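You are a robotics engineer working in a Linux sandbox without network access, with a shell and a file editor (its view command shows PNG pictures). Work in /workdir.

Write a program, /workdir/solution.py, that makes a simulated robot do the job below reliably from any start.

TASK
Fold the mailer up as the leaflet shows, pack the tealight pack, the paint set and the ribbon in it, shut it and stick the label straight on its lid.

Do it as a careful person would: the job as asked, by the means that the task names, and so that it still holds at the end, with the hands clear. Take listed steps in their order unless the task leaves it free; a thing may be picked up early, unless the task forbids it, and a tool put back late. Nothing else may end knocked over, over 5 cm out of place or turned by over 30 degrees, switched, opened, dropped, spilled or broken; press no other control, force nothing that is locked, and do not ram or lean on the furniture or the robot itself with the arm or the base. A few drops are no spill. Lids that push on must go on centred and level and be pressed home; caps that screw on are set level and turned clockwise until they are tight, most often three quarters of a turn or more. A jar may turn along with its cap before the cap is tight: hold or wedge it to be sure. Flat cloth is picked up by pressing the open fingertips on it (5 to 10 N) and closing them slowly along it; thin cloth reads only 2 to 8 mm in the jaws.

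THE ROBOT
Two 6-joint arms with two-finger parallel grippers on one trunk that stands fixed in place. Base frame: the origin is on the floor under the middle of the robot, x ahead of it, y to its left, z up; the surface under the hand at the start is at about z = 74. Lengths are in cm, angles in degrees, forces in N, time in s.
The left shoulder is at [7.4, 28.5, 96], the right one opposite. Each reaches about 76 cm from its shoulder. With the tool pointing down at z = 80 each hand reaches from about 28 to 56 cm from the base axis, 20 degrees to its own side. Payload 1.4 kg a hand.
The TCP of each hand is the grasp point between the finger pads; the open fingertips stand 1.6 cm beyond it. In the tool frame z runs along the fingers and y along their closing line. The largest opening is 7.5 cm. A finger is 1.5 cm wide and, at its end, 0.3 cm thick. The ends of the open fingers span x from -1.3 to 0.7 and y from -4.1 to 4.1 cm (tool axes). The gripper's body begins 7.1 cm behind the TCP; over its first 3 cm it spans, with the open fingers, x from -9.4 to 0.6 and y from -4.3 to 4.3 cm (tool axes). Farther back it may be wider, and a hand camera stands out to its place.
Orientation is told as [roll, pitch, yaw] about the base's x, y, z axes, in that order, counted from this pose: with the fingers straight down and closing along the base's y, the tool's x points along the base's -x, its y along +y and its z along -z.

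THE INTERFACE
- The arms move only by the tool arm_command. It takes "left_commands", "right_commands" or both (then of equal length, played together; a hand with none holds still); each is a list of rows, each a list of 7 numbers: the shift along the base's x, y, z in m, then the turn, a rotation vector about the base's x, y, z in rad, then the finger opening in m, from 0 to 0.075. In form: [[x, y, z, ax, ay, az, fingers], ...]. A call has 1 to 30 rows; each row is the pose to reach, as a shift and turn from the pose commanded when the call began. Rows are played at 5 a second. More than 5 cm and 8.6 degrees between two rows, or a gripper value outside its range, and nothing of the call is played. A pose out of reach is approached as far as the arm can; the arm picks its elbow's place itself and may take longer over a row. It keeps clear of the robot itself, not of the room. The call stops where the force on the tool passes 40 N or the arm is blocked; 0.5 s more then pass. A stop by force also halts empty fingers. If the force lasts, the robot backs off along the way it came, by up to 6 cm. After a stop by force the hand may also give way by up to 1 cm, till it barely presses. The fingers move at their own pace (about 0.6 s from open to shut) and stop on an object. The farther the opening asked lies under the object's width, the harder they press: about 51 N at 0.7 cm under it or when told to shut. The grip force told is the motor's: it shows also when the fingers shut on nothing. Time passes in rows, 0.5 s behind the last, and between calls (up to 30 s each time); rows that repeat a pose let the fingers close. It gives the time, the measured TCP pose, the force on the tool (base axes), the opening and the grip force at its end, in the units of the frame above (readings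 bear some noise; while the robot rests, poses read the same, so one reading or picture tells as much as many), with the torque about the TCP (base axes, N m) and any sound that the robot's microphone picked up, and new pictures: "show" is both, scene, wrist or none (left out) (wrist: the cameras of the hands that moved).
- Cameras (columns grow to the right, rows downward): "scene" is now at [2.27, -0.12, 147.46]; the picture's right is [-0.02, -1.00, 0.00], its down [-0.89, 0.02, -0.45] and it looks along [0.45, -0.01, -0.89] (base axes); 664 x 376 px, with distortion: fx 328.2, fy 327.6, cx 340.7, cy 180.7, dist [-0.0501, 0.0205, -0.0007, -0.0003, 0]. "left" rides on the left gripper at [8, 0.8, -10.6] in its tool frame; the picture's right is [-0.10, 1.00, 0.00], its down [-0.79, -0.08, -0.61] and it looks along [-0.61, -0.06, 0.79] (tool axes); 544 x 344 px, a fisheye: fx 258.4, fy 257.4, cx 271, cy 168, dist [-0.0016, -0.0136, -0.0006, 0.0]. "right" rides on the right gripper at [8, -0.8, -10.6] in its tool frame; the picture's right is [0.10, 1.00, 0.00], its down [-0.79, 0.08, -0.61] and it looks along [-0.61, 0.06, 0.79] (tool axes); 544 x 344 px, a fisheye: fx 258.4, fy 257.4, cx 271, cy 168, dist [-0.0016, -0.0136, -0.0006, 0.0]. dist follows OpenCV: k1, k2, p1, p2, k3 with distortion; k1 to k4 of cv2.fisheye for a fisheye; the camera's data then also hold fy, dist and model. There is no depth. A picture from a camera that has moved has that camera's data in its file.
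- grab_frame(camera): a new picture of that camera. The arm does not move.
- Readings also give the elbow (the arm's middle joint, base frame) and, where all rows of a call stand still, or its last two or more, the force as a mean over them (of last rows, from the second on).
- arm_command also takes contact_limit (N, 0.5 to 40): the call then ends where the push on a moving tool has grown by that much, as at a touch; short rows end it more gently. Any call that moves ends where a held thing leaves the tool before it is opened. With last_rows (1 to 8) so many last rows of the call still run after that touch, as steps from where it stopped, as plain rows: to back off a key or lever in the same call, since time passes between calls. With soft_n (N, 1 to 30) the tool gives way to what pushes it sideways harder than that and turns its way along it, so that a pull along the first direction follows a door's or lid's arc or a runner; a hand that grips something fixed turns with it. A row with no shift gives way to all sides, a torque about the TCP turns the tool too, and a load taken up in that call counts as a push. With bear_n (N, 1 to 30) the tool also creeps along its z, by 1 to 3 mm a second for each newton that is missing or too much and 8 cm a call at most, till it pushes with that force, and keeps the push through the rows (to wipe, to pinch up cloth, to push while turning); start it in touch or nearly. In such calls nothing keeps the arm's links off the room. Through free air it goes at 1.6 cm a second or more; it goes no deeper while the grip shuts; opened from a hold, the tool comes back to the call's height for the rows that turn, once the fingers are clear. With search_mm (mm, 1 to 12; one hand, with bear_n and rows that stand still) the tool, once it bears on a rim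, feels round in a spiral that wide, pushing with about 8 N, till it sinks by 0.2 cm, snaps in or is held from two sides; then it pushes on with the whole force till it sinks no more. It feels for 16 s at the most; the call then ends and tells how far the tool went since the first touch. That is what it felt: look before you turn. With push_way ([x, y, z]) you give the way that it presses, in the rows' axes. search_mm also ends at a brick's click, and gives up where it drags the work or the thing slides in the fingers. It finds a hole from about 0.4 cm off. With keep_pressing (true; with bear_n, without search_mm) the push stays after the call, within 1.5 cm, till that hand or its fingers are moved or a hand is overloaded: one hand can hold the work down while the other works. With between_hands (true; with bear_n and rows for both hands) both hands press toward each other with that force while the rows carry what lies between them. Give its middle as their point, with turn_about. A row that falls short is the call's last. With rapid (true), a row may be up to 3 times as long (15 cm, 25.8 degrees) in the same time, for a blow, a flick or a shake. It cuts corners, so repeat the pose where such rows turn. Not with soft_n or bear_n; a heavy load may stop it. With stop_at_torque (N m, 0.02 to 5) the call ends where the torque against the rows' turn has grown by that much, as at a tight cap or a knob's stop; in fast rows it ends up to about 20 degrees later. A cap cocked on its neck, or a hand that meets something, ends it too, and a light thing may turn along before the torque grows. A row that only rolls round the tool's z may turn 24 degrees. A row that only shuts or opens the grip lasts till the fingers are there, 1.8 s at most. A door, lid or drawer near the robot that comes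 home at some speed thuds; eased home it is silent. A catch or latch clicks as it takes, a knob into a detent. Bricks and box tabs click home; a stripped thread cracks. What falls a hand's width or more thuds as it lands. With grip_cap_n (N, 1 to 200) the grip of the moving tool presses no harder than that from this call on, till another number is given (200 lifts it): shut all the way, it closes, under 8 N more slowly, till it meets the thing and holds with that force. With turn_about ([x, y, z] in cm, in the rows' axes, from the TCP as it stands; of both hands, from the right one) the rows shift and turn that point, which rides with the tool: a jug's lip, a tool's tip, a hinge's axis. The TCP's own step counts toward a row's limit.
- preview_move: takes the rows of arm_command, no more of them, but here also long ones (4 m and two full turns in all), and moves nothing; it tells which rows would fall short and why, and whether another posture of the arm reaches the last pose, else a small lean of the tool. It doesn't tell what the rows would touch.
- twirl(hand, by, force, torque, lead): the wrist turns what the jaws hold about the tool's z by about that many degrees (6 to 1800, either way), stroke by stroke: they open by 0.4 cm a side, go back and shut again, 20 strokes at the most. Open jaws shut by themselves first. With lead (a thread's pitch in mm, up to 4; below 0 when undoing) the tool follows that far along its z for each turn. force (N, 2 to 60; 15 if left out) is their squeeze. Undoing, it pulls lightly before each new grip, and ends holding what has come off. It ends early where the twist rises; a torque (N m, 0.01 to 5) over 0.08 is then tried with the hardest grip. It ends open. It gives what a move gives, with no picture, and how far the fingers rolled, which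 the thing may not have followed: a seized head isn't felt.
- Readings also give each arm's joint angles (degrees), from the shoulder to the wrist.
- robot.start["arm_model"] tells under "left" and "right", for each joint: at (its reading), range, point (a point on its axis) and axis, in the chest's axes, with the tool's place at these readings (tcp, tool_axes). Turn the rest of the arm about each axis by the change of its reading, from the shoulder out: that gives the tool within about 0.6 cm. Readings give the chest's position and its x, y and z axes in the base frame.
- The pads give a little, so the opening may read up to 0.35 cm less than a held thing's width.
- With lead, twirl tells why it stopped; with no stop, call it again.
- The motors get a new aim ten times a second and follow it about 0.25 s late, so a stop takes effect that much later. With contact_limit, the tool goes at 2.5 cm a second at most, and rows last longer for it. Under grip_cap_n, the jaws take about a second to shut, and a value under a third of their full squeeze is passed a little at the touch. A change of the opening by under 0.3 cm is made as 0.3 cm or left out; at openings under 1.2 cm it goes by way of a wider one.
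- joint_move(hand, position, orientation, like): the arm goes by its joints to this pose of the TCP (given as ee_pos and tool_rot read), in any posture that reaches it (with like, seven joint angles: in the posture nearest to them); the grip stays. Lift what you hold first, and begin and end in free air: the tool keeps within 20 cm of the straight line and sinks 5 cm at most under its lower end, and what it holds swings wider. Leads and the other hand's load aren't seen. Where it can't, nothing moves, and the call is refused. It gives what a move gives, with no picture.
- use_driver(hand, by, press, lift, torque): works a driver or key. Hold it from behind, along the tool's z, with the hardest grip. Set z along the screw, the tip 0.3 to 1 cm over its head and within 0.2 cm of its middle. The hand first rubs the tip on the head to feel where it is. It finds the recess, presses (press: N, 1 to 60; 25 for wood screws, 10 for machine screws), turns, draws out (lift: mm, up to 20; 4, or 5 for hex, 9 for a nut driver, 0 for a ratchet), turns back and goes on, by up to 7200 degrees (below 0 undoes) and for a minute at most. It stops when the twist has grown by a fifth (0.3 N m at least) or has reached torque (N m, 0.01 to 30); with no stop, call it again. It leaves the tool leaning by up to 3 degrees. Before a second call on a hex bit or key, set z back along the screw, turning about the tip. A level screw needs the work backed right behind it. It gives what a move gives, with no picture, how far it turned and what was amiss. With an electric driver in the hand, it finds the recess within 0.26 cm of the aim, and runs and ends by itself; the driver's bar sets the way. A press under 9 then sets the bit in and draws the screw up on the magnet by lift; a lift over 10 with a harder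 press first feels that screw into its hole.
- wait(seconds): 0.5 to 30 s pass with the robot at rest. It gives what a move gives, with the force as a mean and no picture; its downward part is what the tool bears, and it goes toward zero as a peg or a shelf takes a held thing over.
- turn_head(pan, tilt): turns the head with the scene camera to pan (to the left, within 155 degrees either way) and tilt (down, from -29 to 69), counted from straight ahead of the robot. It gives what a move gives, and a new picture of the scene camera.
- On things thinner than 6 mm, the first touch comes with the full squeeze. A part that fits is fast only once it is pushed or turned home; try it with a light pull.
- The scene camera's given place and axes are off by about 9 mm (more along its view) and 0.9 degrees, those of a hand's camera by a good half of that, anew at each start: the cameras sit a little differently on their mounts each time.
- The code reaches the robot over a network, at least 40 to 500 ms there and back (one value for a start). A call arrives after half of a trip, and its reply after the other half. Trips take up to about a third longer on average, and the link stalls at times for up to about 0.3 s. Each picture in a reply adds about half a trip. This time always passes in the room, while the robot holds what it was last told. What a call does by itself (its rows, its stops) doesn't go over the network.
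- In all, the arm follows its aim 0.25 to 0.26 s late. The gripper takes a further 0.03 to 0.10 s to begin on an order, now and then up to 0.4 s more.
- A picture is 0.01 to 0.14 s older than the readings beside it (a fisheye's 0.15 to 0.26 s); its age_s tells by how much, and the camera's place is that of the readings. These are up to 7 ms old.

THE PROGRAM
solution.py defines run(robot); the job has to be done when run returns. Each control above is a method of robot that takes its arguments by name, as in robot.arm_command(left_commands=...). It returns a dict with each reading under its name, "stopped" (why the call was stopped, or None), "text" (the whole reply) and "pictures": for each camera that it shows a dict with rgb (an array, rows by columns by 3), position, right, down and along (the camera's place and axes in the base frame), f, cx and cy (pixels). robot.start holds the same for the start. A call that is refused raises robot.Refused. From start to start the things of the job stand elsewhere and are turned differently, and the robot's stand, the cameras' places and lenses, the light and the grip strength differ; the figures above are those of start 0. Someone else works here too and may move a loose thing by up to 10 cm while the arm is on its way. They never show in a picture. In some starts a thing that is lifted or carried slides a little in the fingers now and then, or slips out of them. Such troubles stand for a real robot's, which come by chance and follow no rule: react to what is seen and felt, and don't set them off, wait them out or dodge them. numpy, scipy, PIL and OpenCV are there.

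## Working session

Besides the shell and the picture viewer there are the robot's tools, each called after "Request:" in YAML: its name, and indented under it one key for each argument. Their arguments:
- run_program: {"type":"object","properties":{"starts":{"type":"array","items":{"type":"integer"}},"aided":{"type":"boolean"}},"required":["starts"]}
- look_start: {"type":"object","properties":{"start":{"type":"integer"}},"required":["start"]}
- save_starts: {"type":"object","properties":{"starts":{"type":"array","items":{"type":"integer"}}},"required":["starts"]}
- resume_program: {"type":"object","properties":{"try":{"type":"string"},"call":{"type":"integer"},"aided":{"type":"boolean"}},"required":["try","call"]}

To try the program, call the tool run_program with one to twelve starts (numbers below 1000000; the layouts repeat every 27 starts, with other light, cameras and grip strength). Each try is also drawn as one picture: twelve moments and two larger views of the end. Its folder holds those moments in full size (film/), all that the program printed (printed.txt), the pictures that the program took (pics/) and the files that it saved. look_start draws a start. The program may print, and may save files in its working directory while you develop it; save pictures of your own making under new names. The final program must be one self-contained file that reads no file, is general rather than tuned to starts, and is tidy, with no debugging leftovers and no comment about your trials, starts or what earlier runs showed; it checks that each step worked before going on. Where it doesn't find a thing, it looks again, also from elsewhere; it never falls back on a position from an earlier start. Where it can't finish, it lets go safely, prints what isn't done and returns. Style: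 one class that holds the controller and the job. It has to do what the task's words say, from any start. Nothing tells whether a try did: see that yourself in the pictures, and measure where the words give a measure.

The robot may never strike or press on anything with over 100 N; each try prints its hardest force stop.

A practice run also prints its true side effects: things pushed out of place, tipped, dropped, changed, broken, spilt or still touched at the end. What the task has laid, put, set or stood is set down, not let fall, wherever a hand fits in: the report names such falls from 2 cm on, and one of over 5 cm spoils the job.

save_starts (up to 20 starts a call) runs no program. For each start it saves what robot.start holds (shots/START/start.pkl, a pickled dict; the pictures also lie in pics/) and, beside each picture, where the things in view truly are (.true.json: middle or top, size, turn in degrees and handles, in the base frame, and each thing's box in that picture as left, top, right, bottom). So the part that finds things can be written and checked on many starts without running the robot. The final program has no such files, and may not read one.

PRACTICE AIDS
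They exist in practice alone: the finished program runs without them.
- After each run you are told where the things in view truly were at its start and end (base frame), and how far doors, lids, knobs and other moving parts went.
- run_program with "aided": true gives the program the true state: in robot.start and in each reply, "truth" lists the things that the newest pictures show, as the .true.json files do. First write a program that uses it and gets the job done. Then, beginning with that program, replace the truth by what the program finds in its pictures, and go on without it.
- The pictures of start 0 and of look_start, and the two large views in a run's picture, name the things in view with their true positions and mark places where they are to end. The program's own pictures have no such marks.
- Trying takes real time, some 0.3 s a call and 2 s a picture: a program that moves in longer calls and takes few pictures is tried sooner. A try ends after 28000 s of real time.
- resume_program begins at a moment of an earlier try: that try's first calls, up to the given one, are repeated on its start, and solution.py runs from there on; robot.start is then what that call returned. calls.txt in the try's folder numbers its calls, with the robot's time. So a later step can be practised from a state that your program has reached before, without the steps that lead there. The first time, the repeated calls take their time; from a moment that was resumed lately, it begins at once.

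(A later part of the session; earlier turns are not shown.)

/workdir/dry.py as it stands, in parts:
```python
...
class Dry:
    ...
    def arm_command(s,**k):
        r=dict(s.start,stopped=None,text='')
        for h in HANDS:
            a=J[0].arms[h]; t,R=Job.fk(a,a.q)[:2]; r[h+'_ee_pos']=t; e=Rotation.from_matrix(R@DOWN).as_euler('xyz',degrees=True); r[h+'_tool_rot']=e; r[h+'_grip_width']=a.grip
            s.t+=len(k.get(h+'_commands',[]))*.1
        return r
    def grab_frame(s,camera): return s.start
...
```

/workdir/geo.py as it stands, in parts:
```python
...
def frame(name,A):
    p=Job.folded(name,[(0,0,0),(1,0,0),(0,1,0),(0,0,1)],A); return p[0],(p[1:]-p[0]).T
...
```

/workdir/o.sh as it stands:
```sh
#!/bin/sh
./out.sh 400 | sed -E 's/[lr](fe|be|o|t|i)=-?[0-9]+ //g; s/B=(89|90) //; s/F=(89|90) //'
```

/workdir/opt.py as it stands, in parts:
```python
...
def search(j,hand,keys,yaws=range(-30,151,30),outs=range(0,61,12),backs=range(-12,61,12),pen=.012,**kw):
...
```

```bash
cd /workdir; for r in 060; do echo "### $r"; sed -n '/^def exp/,$p' runs/${r}_start5/solution.py | head -14 | cut -c1-330; grep . runs/${r}_start5/printed.txt | head -12 | sed -E 's/[lr](fe|be|o|t|i)=-?[0-9]+ //g' | cut -c1-190; done; for r in 063 064; do grep . runs/${r}_start5/printed.txt | sed -E 's/[lr](fe|be|o|t|i)=-?[0-9]+ //g; s/B=(89|90) //; s/F=(89|90) //'| cut -c1-170 | head -21; done;  sed -n '/^def exp/,$p' runs/068_start5/solution.py | head -12 | cut -c1-300
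```

```text
### 060
def exp(robot):
    j = Pack(robot, '/workdir/st/packed.pkl'); j.show = HANDS; j.locate(); print(j.box)
    side = lambda h, w, d, **k: dict(w, tip=w['tip'] + j.V([0, d * SIDE[h], 0]), **k)
    def release(h, L): j.move(**{h: [j.wing(h, L, 125, 4.4, 0), j.wing(h, L, 100, 6, 0), j.wing(h, L, 60, 6.5, 0), side(h, j.wing(h, L, 60, 6.5, 0), 3)]})
    S = j.side_hold
    w = S('right', 0, 7, 0); r = j.wing('left', 5, -40, 2, 0)
    j.move(right=[side('right', w, 11, free=1), w], left=[side('left', r, 6, free=1)]); j.move(right=[S('right', 3, 5, 0), S('right', 5, 0, 0)], rest=3, grip_cap_n=200); j.move(right=S('right', 5), left=r); j.tell('held')
    for w, g in WING[1:]: j.drive('left', j.wing('left', 5, w, g))
    j.move(left=j.wing('left', 5, 180, 0, f=0, r=2.4), rest=3); j.tell('squeezed'); release('left', 5); j.tell('released')
    K = lambda T, g=None, f=1, r=4.2, b=0, L=6: j.tuck('left', L, T, b, g, f, r, out=55)
    t = K(-35, 4, 0)
    j.move(left=[side('left', t, 13), t]); j.tell('behind T'); j.save('behindT4')
    for T, g in ((20, 4), (45, 5), (70, 5.8), (90, 6)): j.drive('left', K(T, g)); j.tell('T%d' % T)
    for T, P, b in ((110, 7, -5), (130, 4, -8), (150, 2, -8)): j.move(left={**K(T, r=3.8, b=b), 'push': [0, 0, -P]}, rest=2); j.tell('V%d' % T)
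[40.37 -6.05 -0.57]
[293] held: B=91 L=3 rw=3 T=-1 | 40.4 -6.1 74.1 -90.0 0 | L[9.33,11.21,12.2] F[1,1,0] g2.1 R[5.1,-7.42,11.14] F[1,-2,7] g0.2
   miss -1.0   miss -0.2   miss -0.3   miss -0.5   miss -0.8[299] squeezed: lw=172 L=4 rw=3 T=-1 | 40.7 -6.0 74.1 -90.0 0 | L[4.67,6.3,12.21] F[-2,3,2] g0.5 R[5.24,-7.38,11.14] F[2,-1,5] g0.
[300] released: lw=92 L=4 rw=2 T=-1 | 40.7 -6.0 74.1 -91.0 0 | L[5.02,14.95,11.46] F[1,0,-1] g6.5 R[5.24,-7.37,11.13] F[1,-2,5] g0.2
[301] behind T: B=91 F=90 lw=92 L=4 rw=2 T=-1 | 40.7 -6.0 74.1 -91.0 0 | L[8.69,-0.0,21.05] F[-1,0,0] g4.0 R[5.24,-7.37,11.13] F[1,0,6] g0.2
CHECKPOINT behindT4 call 301 t 615.0
   miss -0.7[302] T20: B=91 F=90 lw=92 L=6 rw=5 T=13 | 40.0 -5.8 74.1 -87.0 0 | L[4.6,0.35,20.25] F[8,-2,2] g4.0 R[4.92,-7.02,11.09] F[-3,-1,5] g0.2
   miss 0.3[303] T45: B=91 F=90 lw=92 L=6 rw=5 T=17 | 39.9 -5.8 74.1 -86.0 0 | L[4.63,0.43,20.14] F[7,0,4] g5.0 R[4.84,-6.98,11.1] F[-2,-1,5] g0.3
   miss 1.6   miss 1.4   miss 1.2   miss 1.0   miss 0.9[309] T70: B=91 F=90 lw=92 L=6 rw=6 T=25 | 39.9 -5.8 74.1 -86.0 0 | L[4.88,0.52,19.23] F[6,0,12] g5.8 R[4.84,-6.98,11.09] F[-3,-2,7] g0
   miss 1.2   miss 0.9   miss 0.7   miss 0.5[313] T90: B=91 F=90 lw=92 L=6 rw=6 T=27 | 39.9 -5.8 74.1 -86.0 0 | L[6.02,0.58,18.05] F[4,0,10] g6.0 R[4.84,-6.98,11.09] F[-4,-1,5] g0.3
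[314] V110: B=91 F=90 lw=92 L=6 rw=5 T=22 | 39.9 -5.8 74.1 -86.0 0 | L[5.2,0.12,17.5] F[2,1,10] g3.9 R[4.85,-6.98,11.09] F[-2,-1,5] g0.2
[315] V130: B=91 F=90 lw=92 L=6 rw=6 T=23 | 39.8 -5.8 74.1 -86.0 0 | L[5.45,0.22,16.05] F[2,1,7] g3.4 R[4.83,-6.97,11.09] F[-1,-1,6] g0.3
[40.37 -6.05 -0.57]
   miss -0.1/0.9[302] T20: B=91 lw=92 L=6 rw=3 T=20 | 40.8 -6.1 74.1 -89.0 0 | L[4.95,-0.65,22.27] F[5,0,1] g4.0 R[5.42,-7.42,11.12] F[-5,-2,5] g0.2
   miss -0.6/0.8[303] T45: B=91 lw=92 L=6 rw=3 T=45 | 40.8 -6.1 74.1 -89.0 0 | L[2.88,-0.7,21.16] F[3,-1,4] g4.0 R[5.42,-7.42,11.12] F[-4,-4,5] g0.2
   miss -0.1/0.4[304] T70: B=91 lw=92 L=6 rw=3 T=68 | 40.7 -6.1 74.1 -89.0 0 | L[2.97,-0.58,19.51] F[2,-2,5] g5.0 R[5.39,-7.39,11.11] F[-2,-2,7] g0.2
   miss -2.1/2.6   miss -2.1/2.5   miss -2.0/2.3   miss -1.9/2.1[309] T90: B=91 lw=92 L=4 rw=2 T=64 | 41.3 -6.2 74.1 -92.0 0 | L[7.7,-2.12,21.39] F[0,0,0] g5.6 R[5.59,-7.
[310] V110: B=91 lw=92 L=4 rw=1 T=115 | 41.3 -6.2 74.1 -92.0 0 | L[3.47,-0.4,15.53] F[0,-1,5] g3.9 R[5.53,-7.64,11.11] F[0,0,6] g0.2
[311] V130: B=91 lw=92 L=5 rw=1 T=125 | 41.2 -6.2 74.1 -92.0 0 | L[3.78,-0.55,15.14] F[1,-1,6] g3.3 R[5.54,-7.61,11.11] F[1,0,6] g0.2
[312] V145: B=91 lw=92 L=5 rw=1 T=137 | 41.2 -6.2 74.1 -91.0 0 | L[4.12,-0.6,15.01] F[-2,1,4] g2.6 R[5.51,-7.59,11.11] F[1,-1,5] g0.2
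[314] T off: B=91 lw=92 L=5 rw=1 T=79 | 41.2 -6.2 74.1 -91.0 0 | L[3.69,-0.03,19.13] F[-1,0,-1] g5.5 R[5.52,-7.58,11.11] F[0,-1,6] g0.2
[317] F held: L=4 rw=1 | 41.2 -6.2 74.1 -91.0 0 | L[-5.48,1.9,3.46] F[0,0,9] g0.2 R[5.51,-7.58,11.11] F[2,-1,4] g0.2
CHECKPOINT Fheld call 317 t 646.3
[319] behind w: B=91 lw=92 rw=7 | 41.2 -6.2 74.1 -91.0 0 | L[-5.48,1.9,3.46] F[-1,0,10] g0.2 R[9.35,-11.41,12.26] F[2,0,-1] g2.0
   miss -0.6[320] w25: F=91 lw=92 rw=24 | 41.1 -6.2 74.3 -92.0 1 | L[-5.51,1.9,3.46] F[0,2,11] g0.2 R[4.89,-12.47,12.05] F[4,0,-2] g3.0
   miss -0.1[321] w50: F=91 lw=92 rw=40 | 41.1 -6.2 74.3 -92.0 2 | L[-5.54,1.91,3.46] F[-1,1,11] g0.2 R[4.75,-12.16,12.08] F[3,-1,-1] g5.0
   miss -0.4[322] w75: B=91 rw=77 | 41.1 -6.2 74.2 -92.0 1 | L[-5.54,1.91,3.46] F[1,2,9] g0.2 R[4.26,-10.51,11.99] F[-1,-2,0] g6.5
   miss -0.5[323] w100: L=1 rw=101 | 41.1 -6.2 74.1 -92.0 0 | L[-5.52,1.92,3.46] F[0,1,11] g0.2 R[4.33,-8.35,12.06] F[0,-1,-1] g6.5
   miss -0.8[324] w125: L=-3 rw=123 T=79 | 41.1 -6.2 74.1 -92.0 0 | L[-5.52,1.91,3.46] F[0,1,10] g0.2 R[4.81,-6.52,12.58] F[-1,-1,0] g4.8
[325] squeezed: L=5 rw=172 T=79 | 41.1 -6.2 74.1 -92.0 0 | L[-5.52,1.91,3.46] F[0,1,11] g0.2 R[5.27,-6.37,12.27] F[-2,-2,1] g0.5
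[326] released: rw=92 | 41.1 -6.2 74.1 -92.0 0 | L[-5.52,1.91,3.46] F[-1,1,11] g0.2 R[5.41,-14.99,11.91] F[-1,1,1] g6.6
[328] over T: lw=92 rw=92 T=79 | 41.1 -6.2 74.1 -92.0 0 | L[4.47,-0.09,19.65] F[-2,1,0] g6.5
CHECKPOINT overT call 328 t 667.5
[41.09 -6.21 -1.72]
[329] V: lw=92 L=7 rw=92 T=101 | 41.1 -6.2 74.1 -92.0 0 | L[2.69,-0.31,16.58] F[-2,0,0] g3.6
   miss 0.0[330] L25: B=91 lw=92 L=22 rw=92 T=109 | 41.1 -6.2 74.1 -92.0 0 | L[-0.16,-0.52,14.74] F[2,-2,4] g3.6
   miss 0.1[331] L45: B=91 lw=92 L=43 rw=92 T=112 | 41.1 -6.2 74.1 -92.0 0 | L[-2.38,-0.48,12.09] F[0,-1,4] g3.7
   miss -0.7[332] L55: B=91 lw=92 L=60 rw=92 T=110 | 41.1 -6.2 74.1 -92.0 0 | L[-3.51,-0.34,9.93] F[-1,0,4] g3.7
   miss -1.0[333] L64: B=91 lw=92 L=71 rw=92 T=107 | 41.3 -6.0 74.1 -92.0 0 | L[-3.93,-0.15,8.21] F[0,-1,3] g3.7
   miss -0.9[334] L73: B=91 lw=92 L=80 rw=92 T=106 | 41.6 -5.9 74.1 -92.0 0 | L[-4.03,0.04,6.81] F[-1,1,6] g3.7
[335] P75: B=91 lw=92 L=76 rw=92 T=101 | 41.4 -5.8 74.1 -92.0 0 | L[-4.26,-0.04,7.09] F[1,0,0] g5.0
[336] P79: lw=92 L=85 rw=92 T=94 | 41.0 -5.5 74.1 -92.0 0 | L[-6.3,0.66,6.46] F[0,1,1] g7.5
[337] P87: lw=92 L=91 rw=92 T=88 | 40.9 -5.5 74.1 -92.0 0 | L[-6.36,0.75,6.13] F[-1,2,5] g7.5
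[338] P90: lw=92 L=91 rw=92 T=88 | 40.9 -5.5 74.1 -92.0 0 | L[-6.37,0.75,6.06] F[-2,1,12] g7.5
[340] off: B=91 lw=92 L=90 rw=92 T=90 | 41.0 -5.6 74.1 -92.0 0 | L[-6.06,6.92,16.05] F[0,0,0] g7.5
[342] later: B=91 lw=92 L=90 rw=92 T=90 | 41.0 -5.6 74.1 -92.0 0 | L[-5.99,6.93,16.13] F[-2,0,0] g7.5
CHECKPOINT shut call 342 t 699.0
def exp(robot):
    j = Pack(robot, '/workdir/st/shut.pkl'); j.show = ['left']
    def lab(tag, *cams):
        j.snap(tag, *cams); t = [t for t in j.robot.truth if 'label' in t['name']]; print('    ', [[v for k, v in a.items() if k not in ('name', 'box', 'size')] for a in t], j.where('left')[0])
        return len(t) < 2 or abs(np.linalg.norm(np.subtract(t[0]['centre'], t[1]['centre'])[:2]) - 5) > 1.5
    def R(yaw, dip, az=-35):
        z = np.array([cos(az), sin(az), 0]); x = np.array([sin(az), -cos(az), 0]); return turn([0, 0, yaw]) @ turn([0, dip, 0]) @ np.array([x, np.cross(z, x), z]).T
    G = np.array([-2.4, -.5, 0]); c = np.array([54.5, 31, 81.5]); tip = c + G - [0, 0, .1]
    j.move(right=dict(tip=[30, -36, 96], rot=rpy(0, 0, 0), free=1), left=dict(tip=tip + [-6, 2, 5], rot=R(0, 30), free=1, grip=2.4), rest=2)
    j.move(left=dict(tip=tip + [-3.5, 0, .3], rot=R(0, 10)), rest=2); j.settle('left'); j.reply = j.robot.turn_head(pan=20, tilt=55); j.save('labelnear')
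    j.move(left=dict(tip=tip, step=1), rest=2); j.settle('left')
    j.move(left=dict(grip=0), rest=4, grip_cap_n=200); lab('shut', 'left')
```

```bash
cd /workdir; mkdir -p src; cat > src/1_head.py <<'EOF'
"""Folds a roll-end mailer from its flat blank, packs three things in it, shuts it and labels its lid.

Lengths are in cm, angles in degrees and forces in N. The mailer's frame has its origin on the table under the middle
of the base panel, u toward the lid and v to the left. A waypoint is a dict with the fingertips' place (tip), the
tool's axes (rot), the opening (grip) and the force and torque that the soft arm is to exert there (push).
"""
import re
from types import SimpleNamespace

import cv2
import numpy as np
from scipy.ndimage import map_coordinates
from scipy.optimize import least_squares
from scipy.spatial.transform import Rotation

HANDS = ("left", "right")
SIDE = {"left": 1, "right": -1}
OTHER = {"left": "right", "right": "left"}
UP = np.array([0.0, 0.0, 1.0])
TABLE = 74.0

JOINTS = [0, 1, 3, 4, 5, 6]
DOWN = np.diag([-1.0, 1.0, -1.0])
TIP = np.array([0.0, 0.0, 1.6])
WRIST = np.array([4.4, 0.0, 16.63])
UPPER_ARM, FOREARM = 26.4, np.hypot(6, 24.5)
TIP_CORNERS = np.array([[0.67, 3.95, 1.6], [0.67, -3.95, 1.6]])
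FRICTION = np.array([0.17, 0.68, 0.45, 0.3, 0.35, 0.33])
STIFFNESS = np.array([80.0, 80.0, 80.0, 10.0, 10.0, 10.0])

CARD = 0.29
LID_TOP = 6.6
# Panels of the flat blank: parent, the way from the crease to the free edge, corners (the first lies on the crease).
PANELS = {
    "base": (None, None, [(-5.62, -9.82), (5.62, -9.82), (5.62, 9.82), (-5.62, 9.82)]),
    "front": ("base", (-1, 0), [(-5.62, -9.45), (-11.85, -9.45), (-11.85, 9.45), (-5.62, 9.45)]),
    "back": ("base", (1, 0), [(5.62, -9.45), (11.93, -9.45), (11.93, 9.45), (5.62, 9.45)]),
    "lid": ("back", (1, 0), [(11.93, -8.62), (22.95, -8.62), (22.95, 8.62), (11.93, 8.62)]),
    "tuck": ("lid", (1, 0), [(22.95, -8.2), (27, -8.2), (28.1, -7.6), (28.55, -6.4), (28.55, 6.4), (28.1, 7.6),
                             (27, 8.2), (22.95, 8.2)])}
SIDE_PANELS = {
    "front_ear": ("front", [(-5.9, 9.45), (-5.9, 14.6), (-10.3, 14.6), (-11.6, 12.2), (-11.6, 9.45)]),
    "back_ear": ("back", [(5.9, 9.45), (5.9, 14.6), (10.3, 14.6), (11.7, 12.2), (11.7, 9.45)]),
    "wing": ("lid", [(12.2, 8.62), (13.2, 10.8), (15, 12.7), (17.5, 13.8), (20.5, 13.8), (22.6, 8.62)]),
    "outer": ("base", [(-5.65, 9.82), (-5.65, 16.14), (5.65, 16.14), (5.65, 9.82)]),
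    "top": ("{}_outer", [(-5.5, 16.14), (-5.3, 16.83), (5.3, 16.83), (5.5, 16.14)]),
    "inner": ("{}_top", [(-5.3, 16.83), (-5.1, 22.9), (5.1, 22.9), (5.3, 16.83)])}
PANELS.update({f"{hand}_{name}": (parent.format(hand), (0, side), [(u, side * v) for u, v in corners])
               for hand, side in SIDE.items() for name, (parent, corners) in SIDE_PANELS.items()})
RIMS = {name: np.vstack([np.linspace(a, b, int(np.hypot(*np.subtract(b, a)) / 0.6) + 1, endpoint=False)
                         for a, b in zip(corners, np.roll(corners, -1, 0))])
        for name, (_, _, corners) in PANELS.items()}

# Things to pack: length, width and height, their place across the mailer and the tool's outward lean there.
THINGS = {"tealight pack": ((8.2, 4.2, 2.0), 5.8, 13), "paint set": ((8.8, 3.2, 2.0), -5.3, -10),
          "ribbon": ((5.2, 5.2, 1.8), 0.1, 0)}
LABEL = np.array([6.6, 9.0])


def sin(angle):
    return np.sin(np.radians(angle))


def cos(angle):
    return np.cos(np.radians(angle))


def acos(value):
    return np.degrees(np.arccos(np.clip(value, -1, 1)))


def atan(y, x):
    return np.degrees(np.arctan2(y, x))


def turn(vector):
    """Rotation matrix of a rotation vector."""
    return cv2.Rodrigues(np.radians(np.asarray(vector, float)))[0]


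def turn_of(matrix):
    """Rotation vector of a rotation matrix."""
    return Rotation.from_matrix(matrix).as_rotvec(degrees=True)


def rpy(roll, pitch, yaw):
    return turn([0, 0, yaw]) @ turn([0, pitch, 0]) @ turn([roll, 0, 0]) @ DOWN


def facing(z, x):
    """Tool axes with the fingers along z and the camera toward x."""
    x = x - z * (z @ x)
    x = x / np.linalg.norm(x)
    return np.array([x, np.cross(z, x), z]).T


def lean(hand, yaw, out, back):
    """Tool axes with the camera turned outward by yaw and the wrist leaning out and back toward the robot."""
    return turn([-SIDE[hand] * out, -back, 0]) @ turn([0, 0, -SIDE[hand] * yaw]) @ DOWN


def sideways(hand, out, back):
    """Tool axes of a hand that reaches in from its side, with the jaws closing along u tilted up by back."""
    return turn([0, -back, 0]) @ lean(hand, 90, out, 0)


def waypoint(tip, rot, grip=0.0, push=(0, 0, 0), **more):
    return dict(tip=np.asarray(tip, float), rot=rot, grip=grip, push=push, **more)


def beside(goal, shift, **more):
    return {**goal, "tip": goal["tip"] + shift, "push": (0, 0, 0), **more}


def backed(goal, distance, **more):
    return beside(goal, -distance * goal["rot"][:, 2], **more)


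def rolled(goal, angle, v):
    """The waypoint of a hand that tips the mailer over the line on the table at v."""
    spin = turn([-np.sign(v) * angle, 0, 0])
    return {**goal, "tip": spin @ (goal["tip"] - [0, v, 0]) + [0, v, 0], "rot": spin @ goal["rot"]}


class Job:
    def __init__(self, robot):
        self.robot = robot
        self.reply = robot.start
        self.arms = {hand: self.make_arm(hand) for hand in HANDS}
        self.scene_error = np.zeros(6)
        self.box = None
        self.angles = {}
        self.clicks = 0

EOF
cat > src/2_motion.py <<'EOF'
    # ---------------------------------------------------------------- kinematics

    def make_arm(self, hand):
        side = SIDE[hand]
        arm = SimpleNamespace(
            hand=hand, limits=np.array(self.robot.start["arm_model"][hand]["range"])[JOINTS],
            points=np.array([[6, 0, 91.9], [8, 0, 96], [8, 0, 122.4], [2, 0, 146.9], [2, 0, 154.29], [2, 0, 154.29]])
            + [0, 30 * side, 0], axes=np.array([[0, 0, -side], *[[0, 1, 0]] * 3, [-side, 0, 0], [0, 1, 0]], float),
            error=np.zeros(21), lag=np.array([-FRICTION, FRICTION]), way=np.zeros(6),
            grip=min(self.width(hand), 7.5), push=np.zeros(6), held_box=None, sent=self.read_pose(hand))
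        arm.q = self.solve(arm, *arm.sent)[0]
        return arm

    @staticmethod
    def fk(arm, q):
        """TCP, tool axes, joint points and joint axes as the motors read them."""
        rot, shift, points, axes = np.eye(3), np.zeros(3), [], []
        for point, axis, angle in zip(arm.points, arm.axes, q):
            points.append(rot @ point + shift)
            axes.append(rot @ axis)
            rot = rot @ turn(axis * angle)
            shift = points[-1] - rot @ point
        rot = rot @ turn([90 * SIDE[arm.hand], 0, 0])
        return points[-1] + rot @ WRIST, rot, np.array(points), np.array(axes)

    @staticmethod
    def solve(arm, tcp, rot):
        """Joint readings for a pose of the TCP, and the reach that is left."""
        side, wrist = SIDE[arm.hand], tcp - rot @ WRIST - [6, 30 * SIDE[arm.hand], 96]
        swing = atan(wrist[1], wrist[0])
        rot = turn([0, 0, -swing]) @ rot
        pitch, bend = atan(rot[0, 2], rot[2, 2]) % 360, acos(-side * rot[1, 2])
        out, up = np.hypot(*wrist[:2]) - 2 - 7.39 * sin(pitch), wrist[2] - 7.39 * cos(pitch)
        elbow = acos((out ** 2 + up ** 2 - UPPER_ARM ** 2 - FOREARM ** 2) / (2 * UPPER_ARM * FOREARM))
        shoulder = atan(out, up) - atan(FOREARM * sin(elbow), UPPER_ARM + FOREARM * cos(elbow))
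        elbow += atan(6, 24.5)
        x = turn([side * bend, 0, 0]) @ turn([0, -pitch, 0]) @ rot[:, 0]
        return (np.array([-side * swing, shoulder, elbow, pitch - shoulder - elbow, bend, atan(-x[2], x[0])]),
                UPPER_ARM + FOREARM - np.hypot(out, up))

    def true_pose(self, arm, q, error=None):
        """Where the fingertips truly are at these joint readings."""
        error = arm.error if error is None else error
        tcp, rot = self.fk(arm, q + error[:6])[:2]
        mount = turn(error[9:12])
        rot = mount @ rot
        return arm.points[0] + mount @ (tcp - arm.points[0]) + error[6:9] + rot @ (TIP + error[18:21]), rot

    def ik(self, arm, tip, rot):
        """Joint readings that truly put the fingertips at this pose, and about how far it is within reach."""
        error = arm.error
        mount = turn(error[9:12])
        tcp = arm.points[0] + mount.T @ (tip - rot @ (TIP + error[18:21]) - error[6:9] - arm.points[0])
        q, slack = self.solve(arm, tcp, mount.T @ rot)
        q -= error[:6]
        return q, min(slack, np.minimum(q - arm.limits[:, 0], arm.limits[:, 1] - q).min() / 4)

    def margin(self, hand, *goals):
        return min(self.ik(self.arms[hand], goal["tip"], goal["rot"])[1] for goal in goals)

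    def read_pose(self, hand):
        return np.array(self.reply[hand + "_ee_pos"]), rpy(*self.reply[hand + "_tool_rot"])

    def read_joints(self, hand):
        return self.solve(self.arms[hand], *self.read_pose(hand))[0]

    def width(self, hand):
        return self.reply[hand + "_grip_width"]

    def where(self, hand):
        return self.true_pose(self.arms[hand], self.read_joints(hand))[0]

    def aim(self, hand):
        arm = self.arms[hand]
        return waypoint(*self.true_pose(arm, arm.q), arm.grip)

    # ---------------------------------------------------------------- motion

    def command_for(self, arm):
        """The row to command so that the soft joints come to arm.q and push with arm.push."""
        at, rot, points, axes = self.fk(arm, arm.q)
        torque = np.cross(axes, (at + rot @ TIP - points) / 100) @ arm.push[:3] + axes @ arm.push[3:] / 100
        q = arm.q + arm.lag[0] + (arm.lag[1] - arm.lag[0]) * (arm.way + 1) / 2 + np.degrees(torque / STIFFNESS)
        return *self.fk(arm, np.clip(q, arm.limits[:, 0] + 0.5, arm.limits[:, 1] - 0.5))[:2], arm.grip

    def leg(self, arm, goal, step):
        """The rows that a waypoint needs, and the joint readings along a straight or (if free) a swung way to it."""
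        tip, rot = self.true_pose(arm, arm.q)
        shift, spin = goal.get("tip", tip) - tip, turn_of(goal.get("rot", rot) @ rot.T)
        pace, first = goal.get("step", step), arm.q

        def straight(part):
            q, margin = self.ik(arm, tip + part * shift, turn(part * spin) @ rot)
            if margin < -0.5:
                raise RuntimeError(f"the {arm.hand} hand can't reach {np.round(tip + part * shift)}")
            return q

        last = straight(1)
        rows = max(goal.get("rows", 1), np.linalg.norm(shift) / pace, np.linalg.norm(spin) / min(6.0, 4 * pace))
        if goal.get("free"):
            return max(rows, abs(last - first).max() / 7), lambda part: first + part * (last - first)
        return rows, straight

    def move(self, step=2.5, rest=1, frame=None, **paths):
        """Moves one or both hands through waypoints, in the base frame or in the one that frame gives for a hand."""
        options = {key: paths.pop(key) for key in list(paths) if key not in HANDS}
        paths = {hand: path if isinstance(path, list) else [path] for hand, path in paths.items()}
        rows, before = {hand: [] for hand in paths}, {hand: dict(vars(self.arms[hand])) for hand in paths}
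        try:
            for index in range(max(map(len, paths.values()))):
                goals = {hand: path[index] if index < len(path) else {} for hand, path in paths.items()}
                self.add_rows(rows, {hand: self.placed(goal, frame(hand)) if frame else goal
                                     for hand, goal in goals.items()}, step)
        except RuntimeError:
            for hand, state in before.items():
                vars(self.arms[hand]).update(state)
            raise
        self.play({hand: poses + poses[-1:] * rest for hand, poses in rows.items()}, **options)

    def add_rows(self, rows, goals, step):
        legs, count = {}, 1
        for hand, goal in goals.items():
            arm = self.arms[hand]
            needed, joints = self.leg(arm, goal, step)
            extra = np.r_[goal.get("push", arm.push), 0, 0, 0][:6] - arm.push
            legs[hand] = joints, arm.push, extra, arm.grip, goal.get("grip", arm.grip) - arm.grip
            count = max(count, needed, np.linalg.norm(extra[:3]) / 2.5)
        count = int(np.ceil(count - 0.01))
        for part in np.arange(1, count + 1) / count:
            for hand, (joints, push, extra, grip, wider) in legs.items():
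                arm, q = self.arms[hand], joints(part)
                arm.way = np.clip(arm.way + (q - arm.q) / 0.1, -1, 1)
                arm.q, arm.push, arm.grip = q, push + part * extra, grip + part * wider
                rows[hand].append(self.command_for(arm))

    def play(self, rows, **options):
        while len(next(iter(rows.values()))):
            rows, commands = self.in_short_steps(rows), {}
            for hand, poses in rows.items():
                arm = self.arms[hand]
                origin, axes = arm.sent
                commands[hand + "_commands"] = [
                    [*((tcp - origin) / 100), *np.radians(turn_of(rot @ axes.T)), min(max(grip, 0), 7.5) / 100]
                    for tcp, rot, grip in poses[:30]]
                arm.sent = poses[:30][-1][:2]
            self.reply = self.robot.arm_command(**commands, **options)
            self.clicks += sum(heard.count("click") for heard in re.findall("heard:.*", self.reply["text"]))
            stop, done = self.reply["stopped"], 30
            if stop or "short" in self.reply["text"]:
                for hand, arm in self.arms.items():
                    arm.sent = self.read_pose(hand)
                    rows.setdefault(hand, [self.command_for(arm)] * len(poses))
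                if not stop or "left the tool" not in stop:
                    for hand, arm in self.arms.items():
                        arm.q, arm.push = self.read_joints(hand), np.zeros(6)
                    raise RuntimeError(f"a move was cut short: {stop or 'out of reach'}")
                done = max(int(re.search(r"row (\d+)", stop).group(1)) - 1, 0)
            rows = {hand: poses[done:] for hand, poses in rows.items()}

    def in_short_steps(self, rows):
        """Puts further rows between those that lie farther apart than a row can go."""
        last, short = {hand: self.arms[hand].sent for hand in rows}, {hand: [] for hand in rows}
        for poses in zip(*rows.values()):
            steps = [(tcp - last[hand][0], turn_of(rot @ last[hand][1].T)) for hand, (tcp, rot, _) in zip(rows, poses)]
            count = 1 + int(max(max(np.linalg.norm(shift) / 4.8, np.linalg.norm(spin) / 8.2) for shift, spin in steps))
            for hand, (shift, spin), pose in zip(rows, steps, poses):
                short[hand] += [(last[hand][0] + shift * part, turn(spin * part) @ last[hand][1], pose[2])
                                for part in np.arange(1, count + 1) / count]
                last[hand] = pose
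        return short

    def settle(self, hand):
        """In free air: learns how far each joint trails and takes out what is left of the miss."""
        arm = self.arms[hand]
        for _ in range(3):
            if np.linalg.norm(self.where(hand) - self.aim(hand)["tip"]) < 0.1:
                return
            for joint, miss in enumerate(arm.q - self.read_joints(hand)):
                if abs(arm.way[joint]) == 1 and abs(miss) < 1.5:
                    arm.lag[int(arm.way[joint] > 0), joint] += miss
                if abs(miss) > 0.06:
                    arm.way[joint] = np.sign(miss)
            self.play({hand: [self.command_for(arm)] * 2})

    def park(self, *hands):
        self.move(step=4, **{hand: waypoint([30, 42 * SIDE[hand], 96], DOWN, 7.5, free=True) for hand in hands})

    # ---------------------------------------------------------------- the mailer's frame

    @staticmethod
    def at(points, box):
        """Base-frame place of points in the frame that stands on the table at box (x, y, yaw)."""
        return np.asarray(points, float) @ turn([0, 0, box[2]]).T + [box[0], box[1], TABLE]

    def local(self, points):
        return (np.asarray(points, float) - [*self.box[:2], TABLE]) @ turn([0, 0, self.box[2]])

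    def placed(self, goal, box):
        spin, goal = turn([0, 0, box[2]]), dict(goal)
        if "tip" in goal:
            goal["tip"], goal["rot"] = self.at(goal["tip"], box), spin @ goal["rot"]
        if "push" in goal:
            goal["push"] = (np.reshape(goal["push"], (-1, 3)) @ spin.T).ravel()
        return goal

    def box_for(self, hand):
        """The mailer's place; a hand that holds it keeps the one that it took hold in or has carried it to."""
        held = self.arms[hand].held_box
        return self.box if held is None else held

    def work(self, hand=None, path=None, **more):
        """Moves through waypoints in the mailer's frame."""
        self.move(frame=self.box_for, **({hand: path} if hand else {}), **more)

    def drive(self, hand, goal, tolerance=0.5, **more):
        """Goes to a waypoint against a crease, and pushes the harder the farther it falls short."""
        self.work(hand, goal, **more)
        arm = self.arms[hand]
        way = arm.push[:3] / np.linalg.norm(arm.push[:3])
        for _ in range(4):
            miss = (self.aim(hand)["tip"] - self.where(hand)) @ way
            if miss < tolerance:
                return
            self.move(**{hand: dict(push=arm.push[:3] + way * min(1.3 * miss, 2.5))})

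    @staticmethod
    def folded(name, points, angles):
        """Mailer-frame place of points of a panel, given as in the flat blank with their height over its middle."""
        points = np.asarray(points, float)
        while name != "base":
            parent, (du, dv), corners = PANELS[name]
            if angles.get(name):
                crease = np.r_[corners[0], 0]
                points = (points - crease) @ turn(np.array([dv, -du, 0]) * angles[name]).T + crease
            name = parent
        return points + [0, 0, CARD / 2]

    def poke(self, name, u, v, angles, rot, gap, force=0.0, grip=0.0, finger=0, **more):
        """The waypoint where the fingertips, or one of them, push the outside of a panel folded to these angles."""
        point, ahead = self.folded(name, [(u, v, -gap), (u, v, 1 - gap)], angles)
        return waypoint(point + finger * rot[:, 1] * grip / 2, rot, grip, force * (ahead - point), **more)

EOF
cat > src/3_sight.py <<'EOF'
    # ---------------------------------------------------------------- cameras

    @staticmethod
    def project(camera, points):
        x, y, z = np.moveaxis((np.asarray(points, float) - camera.position) @ camera.axes, -1, 0)
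        k = camera.dist
        if camera.fisheye:
            radius = np.hypot(x, y) + 1e-12
            angle = np.minimum(np.arctan2(radius, z), 1.6)
            t = angle * angle
            scale = angle * (1 + t * (k[0] + t * (k[1] + t * (k[2] + t * k[3])))) / radius
            a, b = x * scale, y * scale
        else:
            a, b = x / np.maximum(z, 1e-3), y / np.maximum(z, 1e-3)
            t = np.minimum(a * a + b * b, 2.5)
            scale = 1 + t * (k[0] + t * (k[1] + t * k[4]))
            a, b = (a * scale + 2 * k[2] * a * b + k[3] * (t + 2 * a * a),
                    b * scale + k[2] * (t + 2 * b * b) + 2 * k[3] * a * b)
        return np.stack([a, b], -1) * camera.focal + camera.centre

    @staticmethod
    def shifted(camera, error):
        return SimpleNamespace(**{**vars(camera), "position": camera.position + error[:3],
                                  "axes": turn(error[3:]) @ camera.axes})

    def hand_camera(self, arm, camera, error):
        tip, rot = self.true_pose(arm, camera.q, error)
        return tip + rot @ (camera.mount[0] + error[12:15]), rot @ turn(error[15:18]) @ camera.mount[1]

    def look(self, name="scene"):
        """A new picture of that camera with the place where the camera truly is."""
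        shot = self.robot.grab_frame(camera=name)["pictures"][name]
        axes = Rotation.from_matrix(np.array([shot["right"], shot["down"], shot["along"]]).T).as_matrix()
        camera = SimpleNamespace(
            rgb=shot["rgb"], position=np.array(shot["position"]), axes=axes, dist=shot["dist"],
            fisheye=shot["model"] == "fisheye", focal=np.array([shot["f"], shot["fy"]]),
            centre=np.array([shot["cx"], shot["cy"]]))
        if name == "scene":
            return self.shifted(camera, self.scene_error)
        arm = self.arms[name]
        camera.q = self.read_joints(name)
        tcp, rot = self.fk(arm, camera.q)[:2]
        camera.mount = rot.T @ (camera.position - tcp) - TIP, rot.T @ axes
        camera.position, camera.axes = self.hand_camera(arm, camera, arm.error)
        return camera

    @staticmethod
    def sample(image, pixels):
        return map_coordinates(np.asarray(image, np.float32), [pixels[..., 1], pixels[..., 0]], order=1)

    @staticmethod
    def card_colours(camera):
        """Masks of the pink card and the wood, and a picture that is bright on the card."""
        red, green, blue = np.moveaxis(cv2.GaussianBlur(camera.rgb.astype(np.float32), (0, 0), 0.7) + 4, -1, 0)
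        tint, lit = np.log(red * blue / green ** 2), red + green + blue > 150
        return (np.float32(lit & (tint > 0.18) & (tint < 0.9)), np.float32(lit & (tint < 0.05) & (red > 1.2 * blue)),
                red + blue - 2 * green)

    # ---------------------------------------------------------------- seeing the mailer

    def rims(self, angles, eye):
        """Points round each panel, on the face that is seen from eye, in the mailer's frame."""
        rims = []
        for name, rim in RIMS.items():
            points = self.folded(name, np.vstack([[*rim[0], 1], np.c_[rim, np.zeros(len(rim))]]), angles)
            normal = points[0] - points[1]
            rims.append(points[1:] + normal * np.sign((eye - points[1]) @ normal) * CARD / 2)
        return np.vstack(rims)

    @staticmethod
    def per_panel(points):
        return np.split(points, np.cumsum([len(rim) for rim in RIMS.values()])[:-1])

    def silhouette(self, pixels, shape):
        mask = np.zeros(shape[:2], np.float32)
        for polygon in self.per_panel(np.round(np.clip(pixels, -2000, 2000) * 8).astype(np.int32)):
            cv2.fillPoly(mask, [polygon], 1, shift=3)
        return mask

    def outline(self, pixels, shape):
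        """Which of the rims' pixels lie on the mailer's outline, and the way out of it at each."""
        mask = self.silhouette(pixels, shape)
        across = np.vstack([np.roll(rim, -1, 0) - np.roll(rim, 1, 0) for rim in self.per_panel(pixels)])
        across = across[:, ::-1] * [1, -1] / (np.linalg.norm(across, axis=1)[:, None] + 1e-9)
        outward = self.sample(mask, pixels - 3 * across) - self.sample(mask, pixels + 3 * across)
        index = np.nonzero((abs(outward) > 0.9) & (pixels > 5).all(1) & (pixels < np.array(shape[1::-1]) - 5).all(1))[0]
        return index, across[index] * np.sign(outward[index])[:, None]

    def fit_outline(self, camera, draw, guesses, spread):
        """Fits the numbers x for which draw(x), the rims' pixels, follow the card's edges in the picture."""
        pink, wood, bright = self.card_colours(camera)
        index, across = self.outline(draw(np.zeros(len(spread))), pink.shape)
        score = pink - wood

        def overlap(x):
            pixels = draw(x)[index]
            return sum(gap / abs(gap) * self.sample(score, pixels - gap * across).sum() for gap in (-7, -3, 3, 7))

        x = max(guesses, key=overlap)
        for span in (12, 8, 5, 3, 3):
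            pixels = draw(x)
            index, across = self.outline(pixels, pink.shape)
            lines = pixels[index, None] + np.arange(-span - 3, span + 3.01, 0.25)[:, None] * across[:, None]
            profile = self.sample(bright, lines)
            drop = (profile[:, :-6] - profile[:, 6:])[:, 9:-9]
            edge, each = drop.argmax(1) + 12, np.arange(len(lines))
            good = ((self.sample(pink, lines[each, edge - 10]) > 0.9) & (drop.max(1) > 8)
                    & (self.sample(wood, lines[each, edge + 12]) > 0.5))
            if good.sum() < 20:
                return None
            seen = lines[each, edge][good]

            def misses(x):
                return np.r_[((draw(x)[index[good]] - seen) * across[good]).sum(1), x / spread]

            fit = least_squares(misses, x, loss="soft_l1", f_scale=0.5, ftol=1e-3)
            x = fit.x
        fit.matched = (abs(fit.fun[:good.sum()]) < 1.2).sum()
        fit.wrong = ((self.sample(wood, pixels[index] - 4 * across) > 0.9)
                     | (self.sample(pink, pixels[index] + 4 * across) > 0.9)).sum()
        return fit

    def fit_mailer(self, camera, loose, reach):
        """Fits the mailer's place, within reach of where it was, and the angles of the loose creases."""
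        eye = self.local(camera.position)
        rims = self.rims(self.angles, eye)

        def angles(x):
            return {**self.angles, **{name: self.angles.get(name, 0) + more for name, more in zip(loose, x[3:])}}

        def draw(x):
            return self.project(camera, self.at(self.rims(angles(x), eye) if x[3:].any() else rims, self.box + x[:3]))

        shifts = np.arange(-reach, reach + 0.1, 1.0)
        fit = self.fit_outline(camera, draw, [np.r_[x, y, yaw, np.zeros(len(loose))] for x in shifts for y in shifts
                                              for yaw in np.arange(-reach, reach + 0.1, 2) * 3],
                               np.r_[5, 5, 15, [6] * len(loose)])
        if fit:
            fit.box, fit.angles = self.box + fit.x[:3], angles(fit.x)
        return fit

    def locate(self, *loose):
        """Looks where the mailer is now and how far the loose creases are bent; gives how far it had moved."""
        for reach in (2, 12):
            fit = self.fit_mailer(self.look(), loose, reach)
            if fit and fit.matched > max(20, 2 * fit.wrong):
                self.box, self.angles = fit.box, fit.angles
                return np.linalg.norm(fit.x[:3] / [1, 1, 4])
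        raise RuntimeError("the mailer doesn't look as it should")

    def plan_view(self, camera, image, height, size=0.5):
        """The image as seen from above on a level at this height over the table, and each cell's x and y."""
        x, y = np.meshgrid(np.arange(-10, 110, size), np.arange(-75, 75, size), indexing="ij")
        return self.sample(image, self.project(camera, np.stack([x, y, np.full_like(x, TABLE + height)], -1))), x, y

    def find_blank(self, camera):
        plan, x, y = self.plan_view(camera, self.card_colours(camera)[0], CARD)
        best, flat = (0.75, None), np.vstack(list(RIMS.values()))
        for yaw in range(-180, 180, 3):
            shape = self.silhouette((flat @ turn([0, 0, yaw])[:2, :2].T * 2 + 64)[:, ::-1], (129, 129))
            _, score, _, (column, row) = cv2.minMaxLoc(cv2.matchTemplate(plan, shape, cv2.TM_CCOEFF_NORMED))
            if score > best[0]:
                best = score, np.array([x[row + 64, 0], y[0, column + 64], yaw])
        return best[1]

    # ---------------------------------------------------------------- calibration

    def camera_from_blank(self, camera):
        """Where the camera is if the flat blank lies at self.box, with the weight of that estimate, or None."""
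        rims, shifts = self.at(self.rims({}, 100 * UP), self.box), np.arange(-4.2, 4.3, 0.6)
        fit = self.fit_outline(camera, lambda error: self.project(self.shifted(camera, error), rims),
                               [np.array([x, y, 0, 0, 0, yaw]) for x in shifts for y in shifts for yaw in (-4, 0, 4)],
                               np.full(6, 20))
        if not fit or fit.matched < max(55, 3 * fit.wrong):
            return None
        spread = 2.0 * np.linalg.inv(fit.jac.T @ fit.jac) + np.diag([0.06] * 3 + [0.15] * 3) ** 2
        return self.shifted(camera, fit.x), np.linalg.cholesky(np.linalg.inv(spread)).T

    def find_fingertips(self, cameras):
        """Pixels of the open fingers' tips, which stand dark in every picture of a hand's camera."""
        image = cv2.GaussianBlur(np.median([c.rgb.max(2) for c in cameras], 0).astype(np.float32), (0, 0), 0.6)
        mounted = SimpleNamespace(**{**vars(cameras[0]), "position": cameras[0].mount[0] + TIP,
                                     "axes": cameras[0].mount[1]})
        found = []
        for left, top in self.project(mounted, TIP_CORNERS).astype(int) - 28:
            window = image[top:top + 70, left:left + 56]
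            labels = cv2.connectedComponents((window < np.percentile(window, 12) + 45).astype(np.uint8))[1]
            rows, columns = np.nonzero(labels == np.bincount(labels[-1])[1:].argmax() + 1)
            point = np.array([columns[rows <= rows.min() + 1].mean(), rows.min()])
            line = point + np.arange(-4, 4.01, 0.1)[:, None] * [0, 1]
            profile = self.sample(window, line)
            point = line[np.argmax(profile < (profile[:10].mean() + profile[-10:].mean()) / 2)]
            line = point + [0, 1.5] + np.arange(-5, 5.01, 0.25)[:, None] * [1, 0]
            profile = self.sample(window, line)
            weight = np.clip(min(profile[0], profile[-1]) - profile - 10, 1e-6, None)
            found.append([left + weight @ line[:, 0] / weight.sum(), top + point[1]])
        return mounted, np.array(found)

    def survey_poses(self, hand, count=8):
        """Well-reached poses, as unlike as may be, from which that hand's camera sees the blank."""
        arm, side, random = self.arms[hand], SIDE[hand], np.random.default_rng(0)
        poses, joints = [], []
        for sample in random.uniform([-30, -35, 0, -9, -10, 6], [30, 10, 100, 10, 14, 15], (3000, 6)):
            roll, pitch, yaw, u, v, height = sample
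            tip, rot = self.at([u, side * v, height], self.box), rpy(roll, pitch, -side * yaw)
            sight, eye, wrist = rot @ [-0.35, 0, 0.94], tip + rot @ [8, 0, -12.2], tip + rot @ [-4.4, 0, -18]
            target = self.local(eye + sight * (TABLE - eye[2]) / sight[2])
            q, margin = self.ik(arm, tip, rot)
            if (len(poses) < 60 and np.linalg.norm(target - [3, 0, 0]) < 14 and min(eye[0], wrist[0]) > 23
                    and eye[2] > TABLE + 14 and margin > 2):
                poses.append(waypoint(tip, rot, 7.5, free=True))
                joints.append(q / [10, 15, 20, 20, 20, 30])
        chosen, joints = [0], np.array(joints)
        while len(chosen) < count:
            chosen.append(np.linalg.norm(joints[:, None] - joints[chosen], axis=2).min(1).argmax())
        return [poses[index] for index in sorted(chosen, key=lambda index: joints[index, 0])]

    def calibrate(self, scene, views):
        """Fits both arms, the cameras' mounts and the blank's place to pictures of the blank."""
        fixes = {hand: list(filter(None, map(self.camera_from_blank, views[hand]))) for hand in HANDS}
        scene_fix = self.camera_from_blank(scene)
        if scene_fix is None or min(map(len, fixes.values())) < 4:
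            return False
        tips = {hand: self.find_fingertips(views[hand]) for hand in HANDS}
        spread = np.r_[0.6, 0.8, 0.8, 2, 2, 2.5, [0.5] * 3, [0.7] * 3, [0.35] * 3, [0.4] * 3, [0.1] * 3]

        def moved(camera, change):
            spin, centre = turn([0, 0, change[2]]), np.r_[self.box[:2], 0]
            return spin @ (camera.position - centre) + centre + [*change[:2], 0], spin @ camera.axes, spin

        def gap(position, axes, camera, change):
            seen, seen_axes, spin = moved(camera, change)
            return np.r_[spin.T @ (position - seen), spin.T @ np.degrees(cv2.Rodrigues(axes @ seen_axes.T)[0].ravel())]

        def misses(x):
            out = [gap(scene.position, scene.axes, scene_fix[0], x[42:]) / ([0.8] * 3 + [0.9] * 3)]
            for hand, error in zip(HANDS, (x[:21], x[21:42])):
                out += [weight @ gap(*self.hand_camera(self.arms[hand], seen, error), seen, x[42:])
                        for seen, weight in fixes[hand]]
                mounted, pixels = tips[hand]
                out += [(self.project(self.shifted(mounted, error[12:18]), TIP_CORNERS) - pixels).ravel() / 0.5,
                        error / spread]
            return np.concatenate(out)

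        fit = least_squares(misses, np.zeros(45), loss="soft_l1", f_scale=2.0, ftol=1e-4)
        self.arms["left"].error, self.arms["right"].error = fit.x[:21], fit.x[21:42]
        position, axes, _ = moved(scene_fix[0], fit.x[42:])
        self.scene_error = np.r_[position - scene.position, turn_of(axes @ scene.axes.T)]
        self.box = self.box + fit.x[42:]
        return True

    def survey(self):
        """Finds the blank and calibrates the robot on it; begins again if the blank moves meanwhile."""
        self.park(*HANDS)
        for pan, tilt in ((0, 60), (0, 60), (0, 55), (15, 60), (-15, 60)):
            self.reply = self.robot.turn_head(pan=pan, tilt=tilt)
            scene, views = self.look(), {hand: [] for hand in HANDS}
            self.box = self.find_blank(scene)
            if self.box is None:
                continue
            for hand in HANDS:
                for goal in self.survey_poses(hand):
                    self.move(step=3.5, rest=2, **{hand: goal})
                    views[hand].append(self.look(hand))
                self.park(hand)
            first, last = self.fit_mailer(scene, (), 2), self.fit_mailer(self.look(), (), 2)
            if first and last and abs(first.box - last.box).max() < 0.4 and self.calibrate(scene, views):
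                return
        raise RuntimeError("the flat mailer was not found")

EOF
```

```text
(no output)
```

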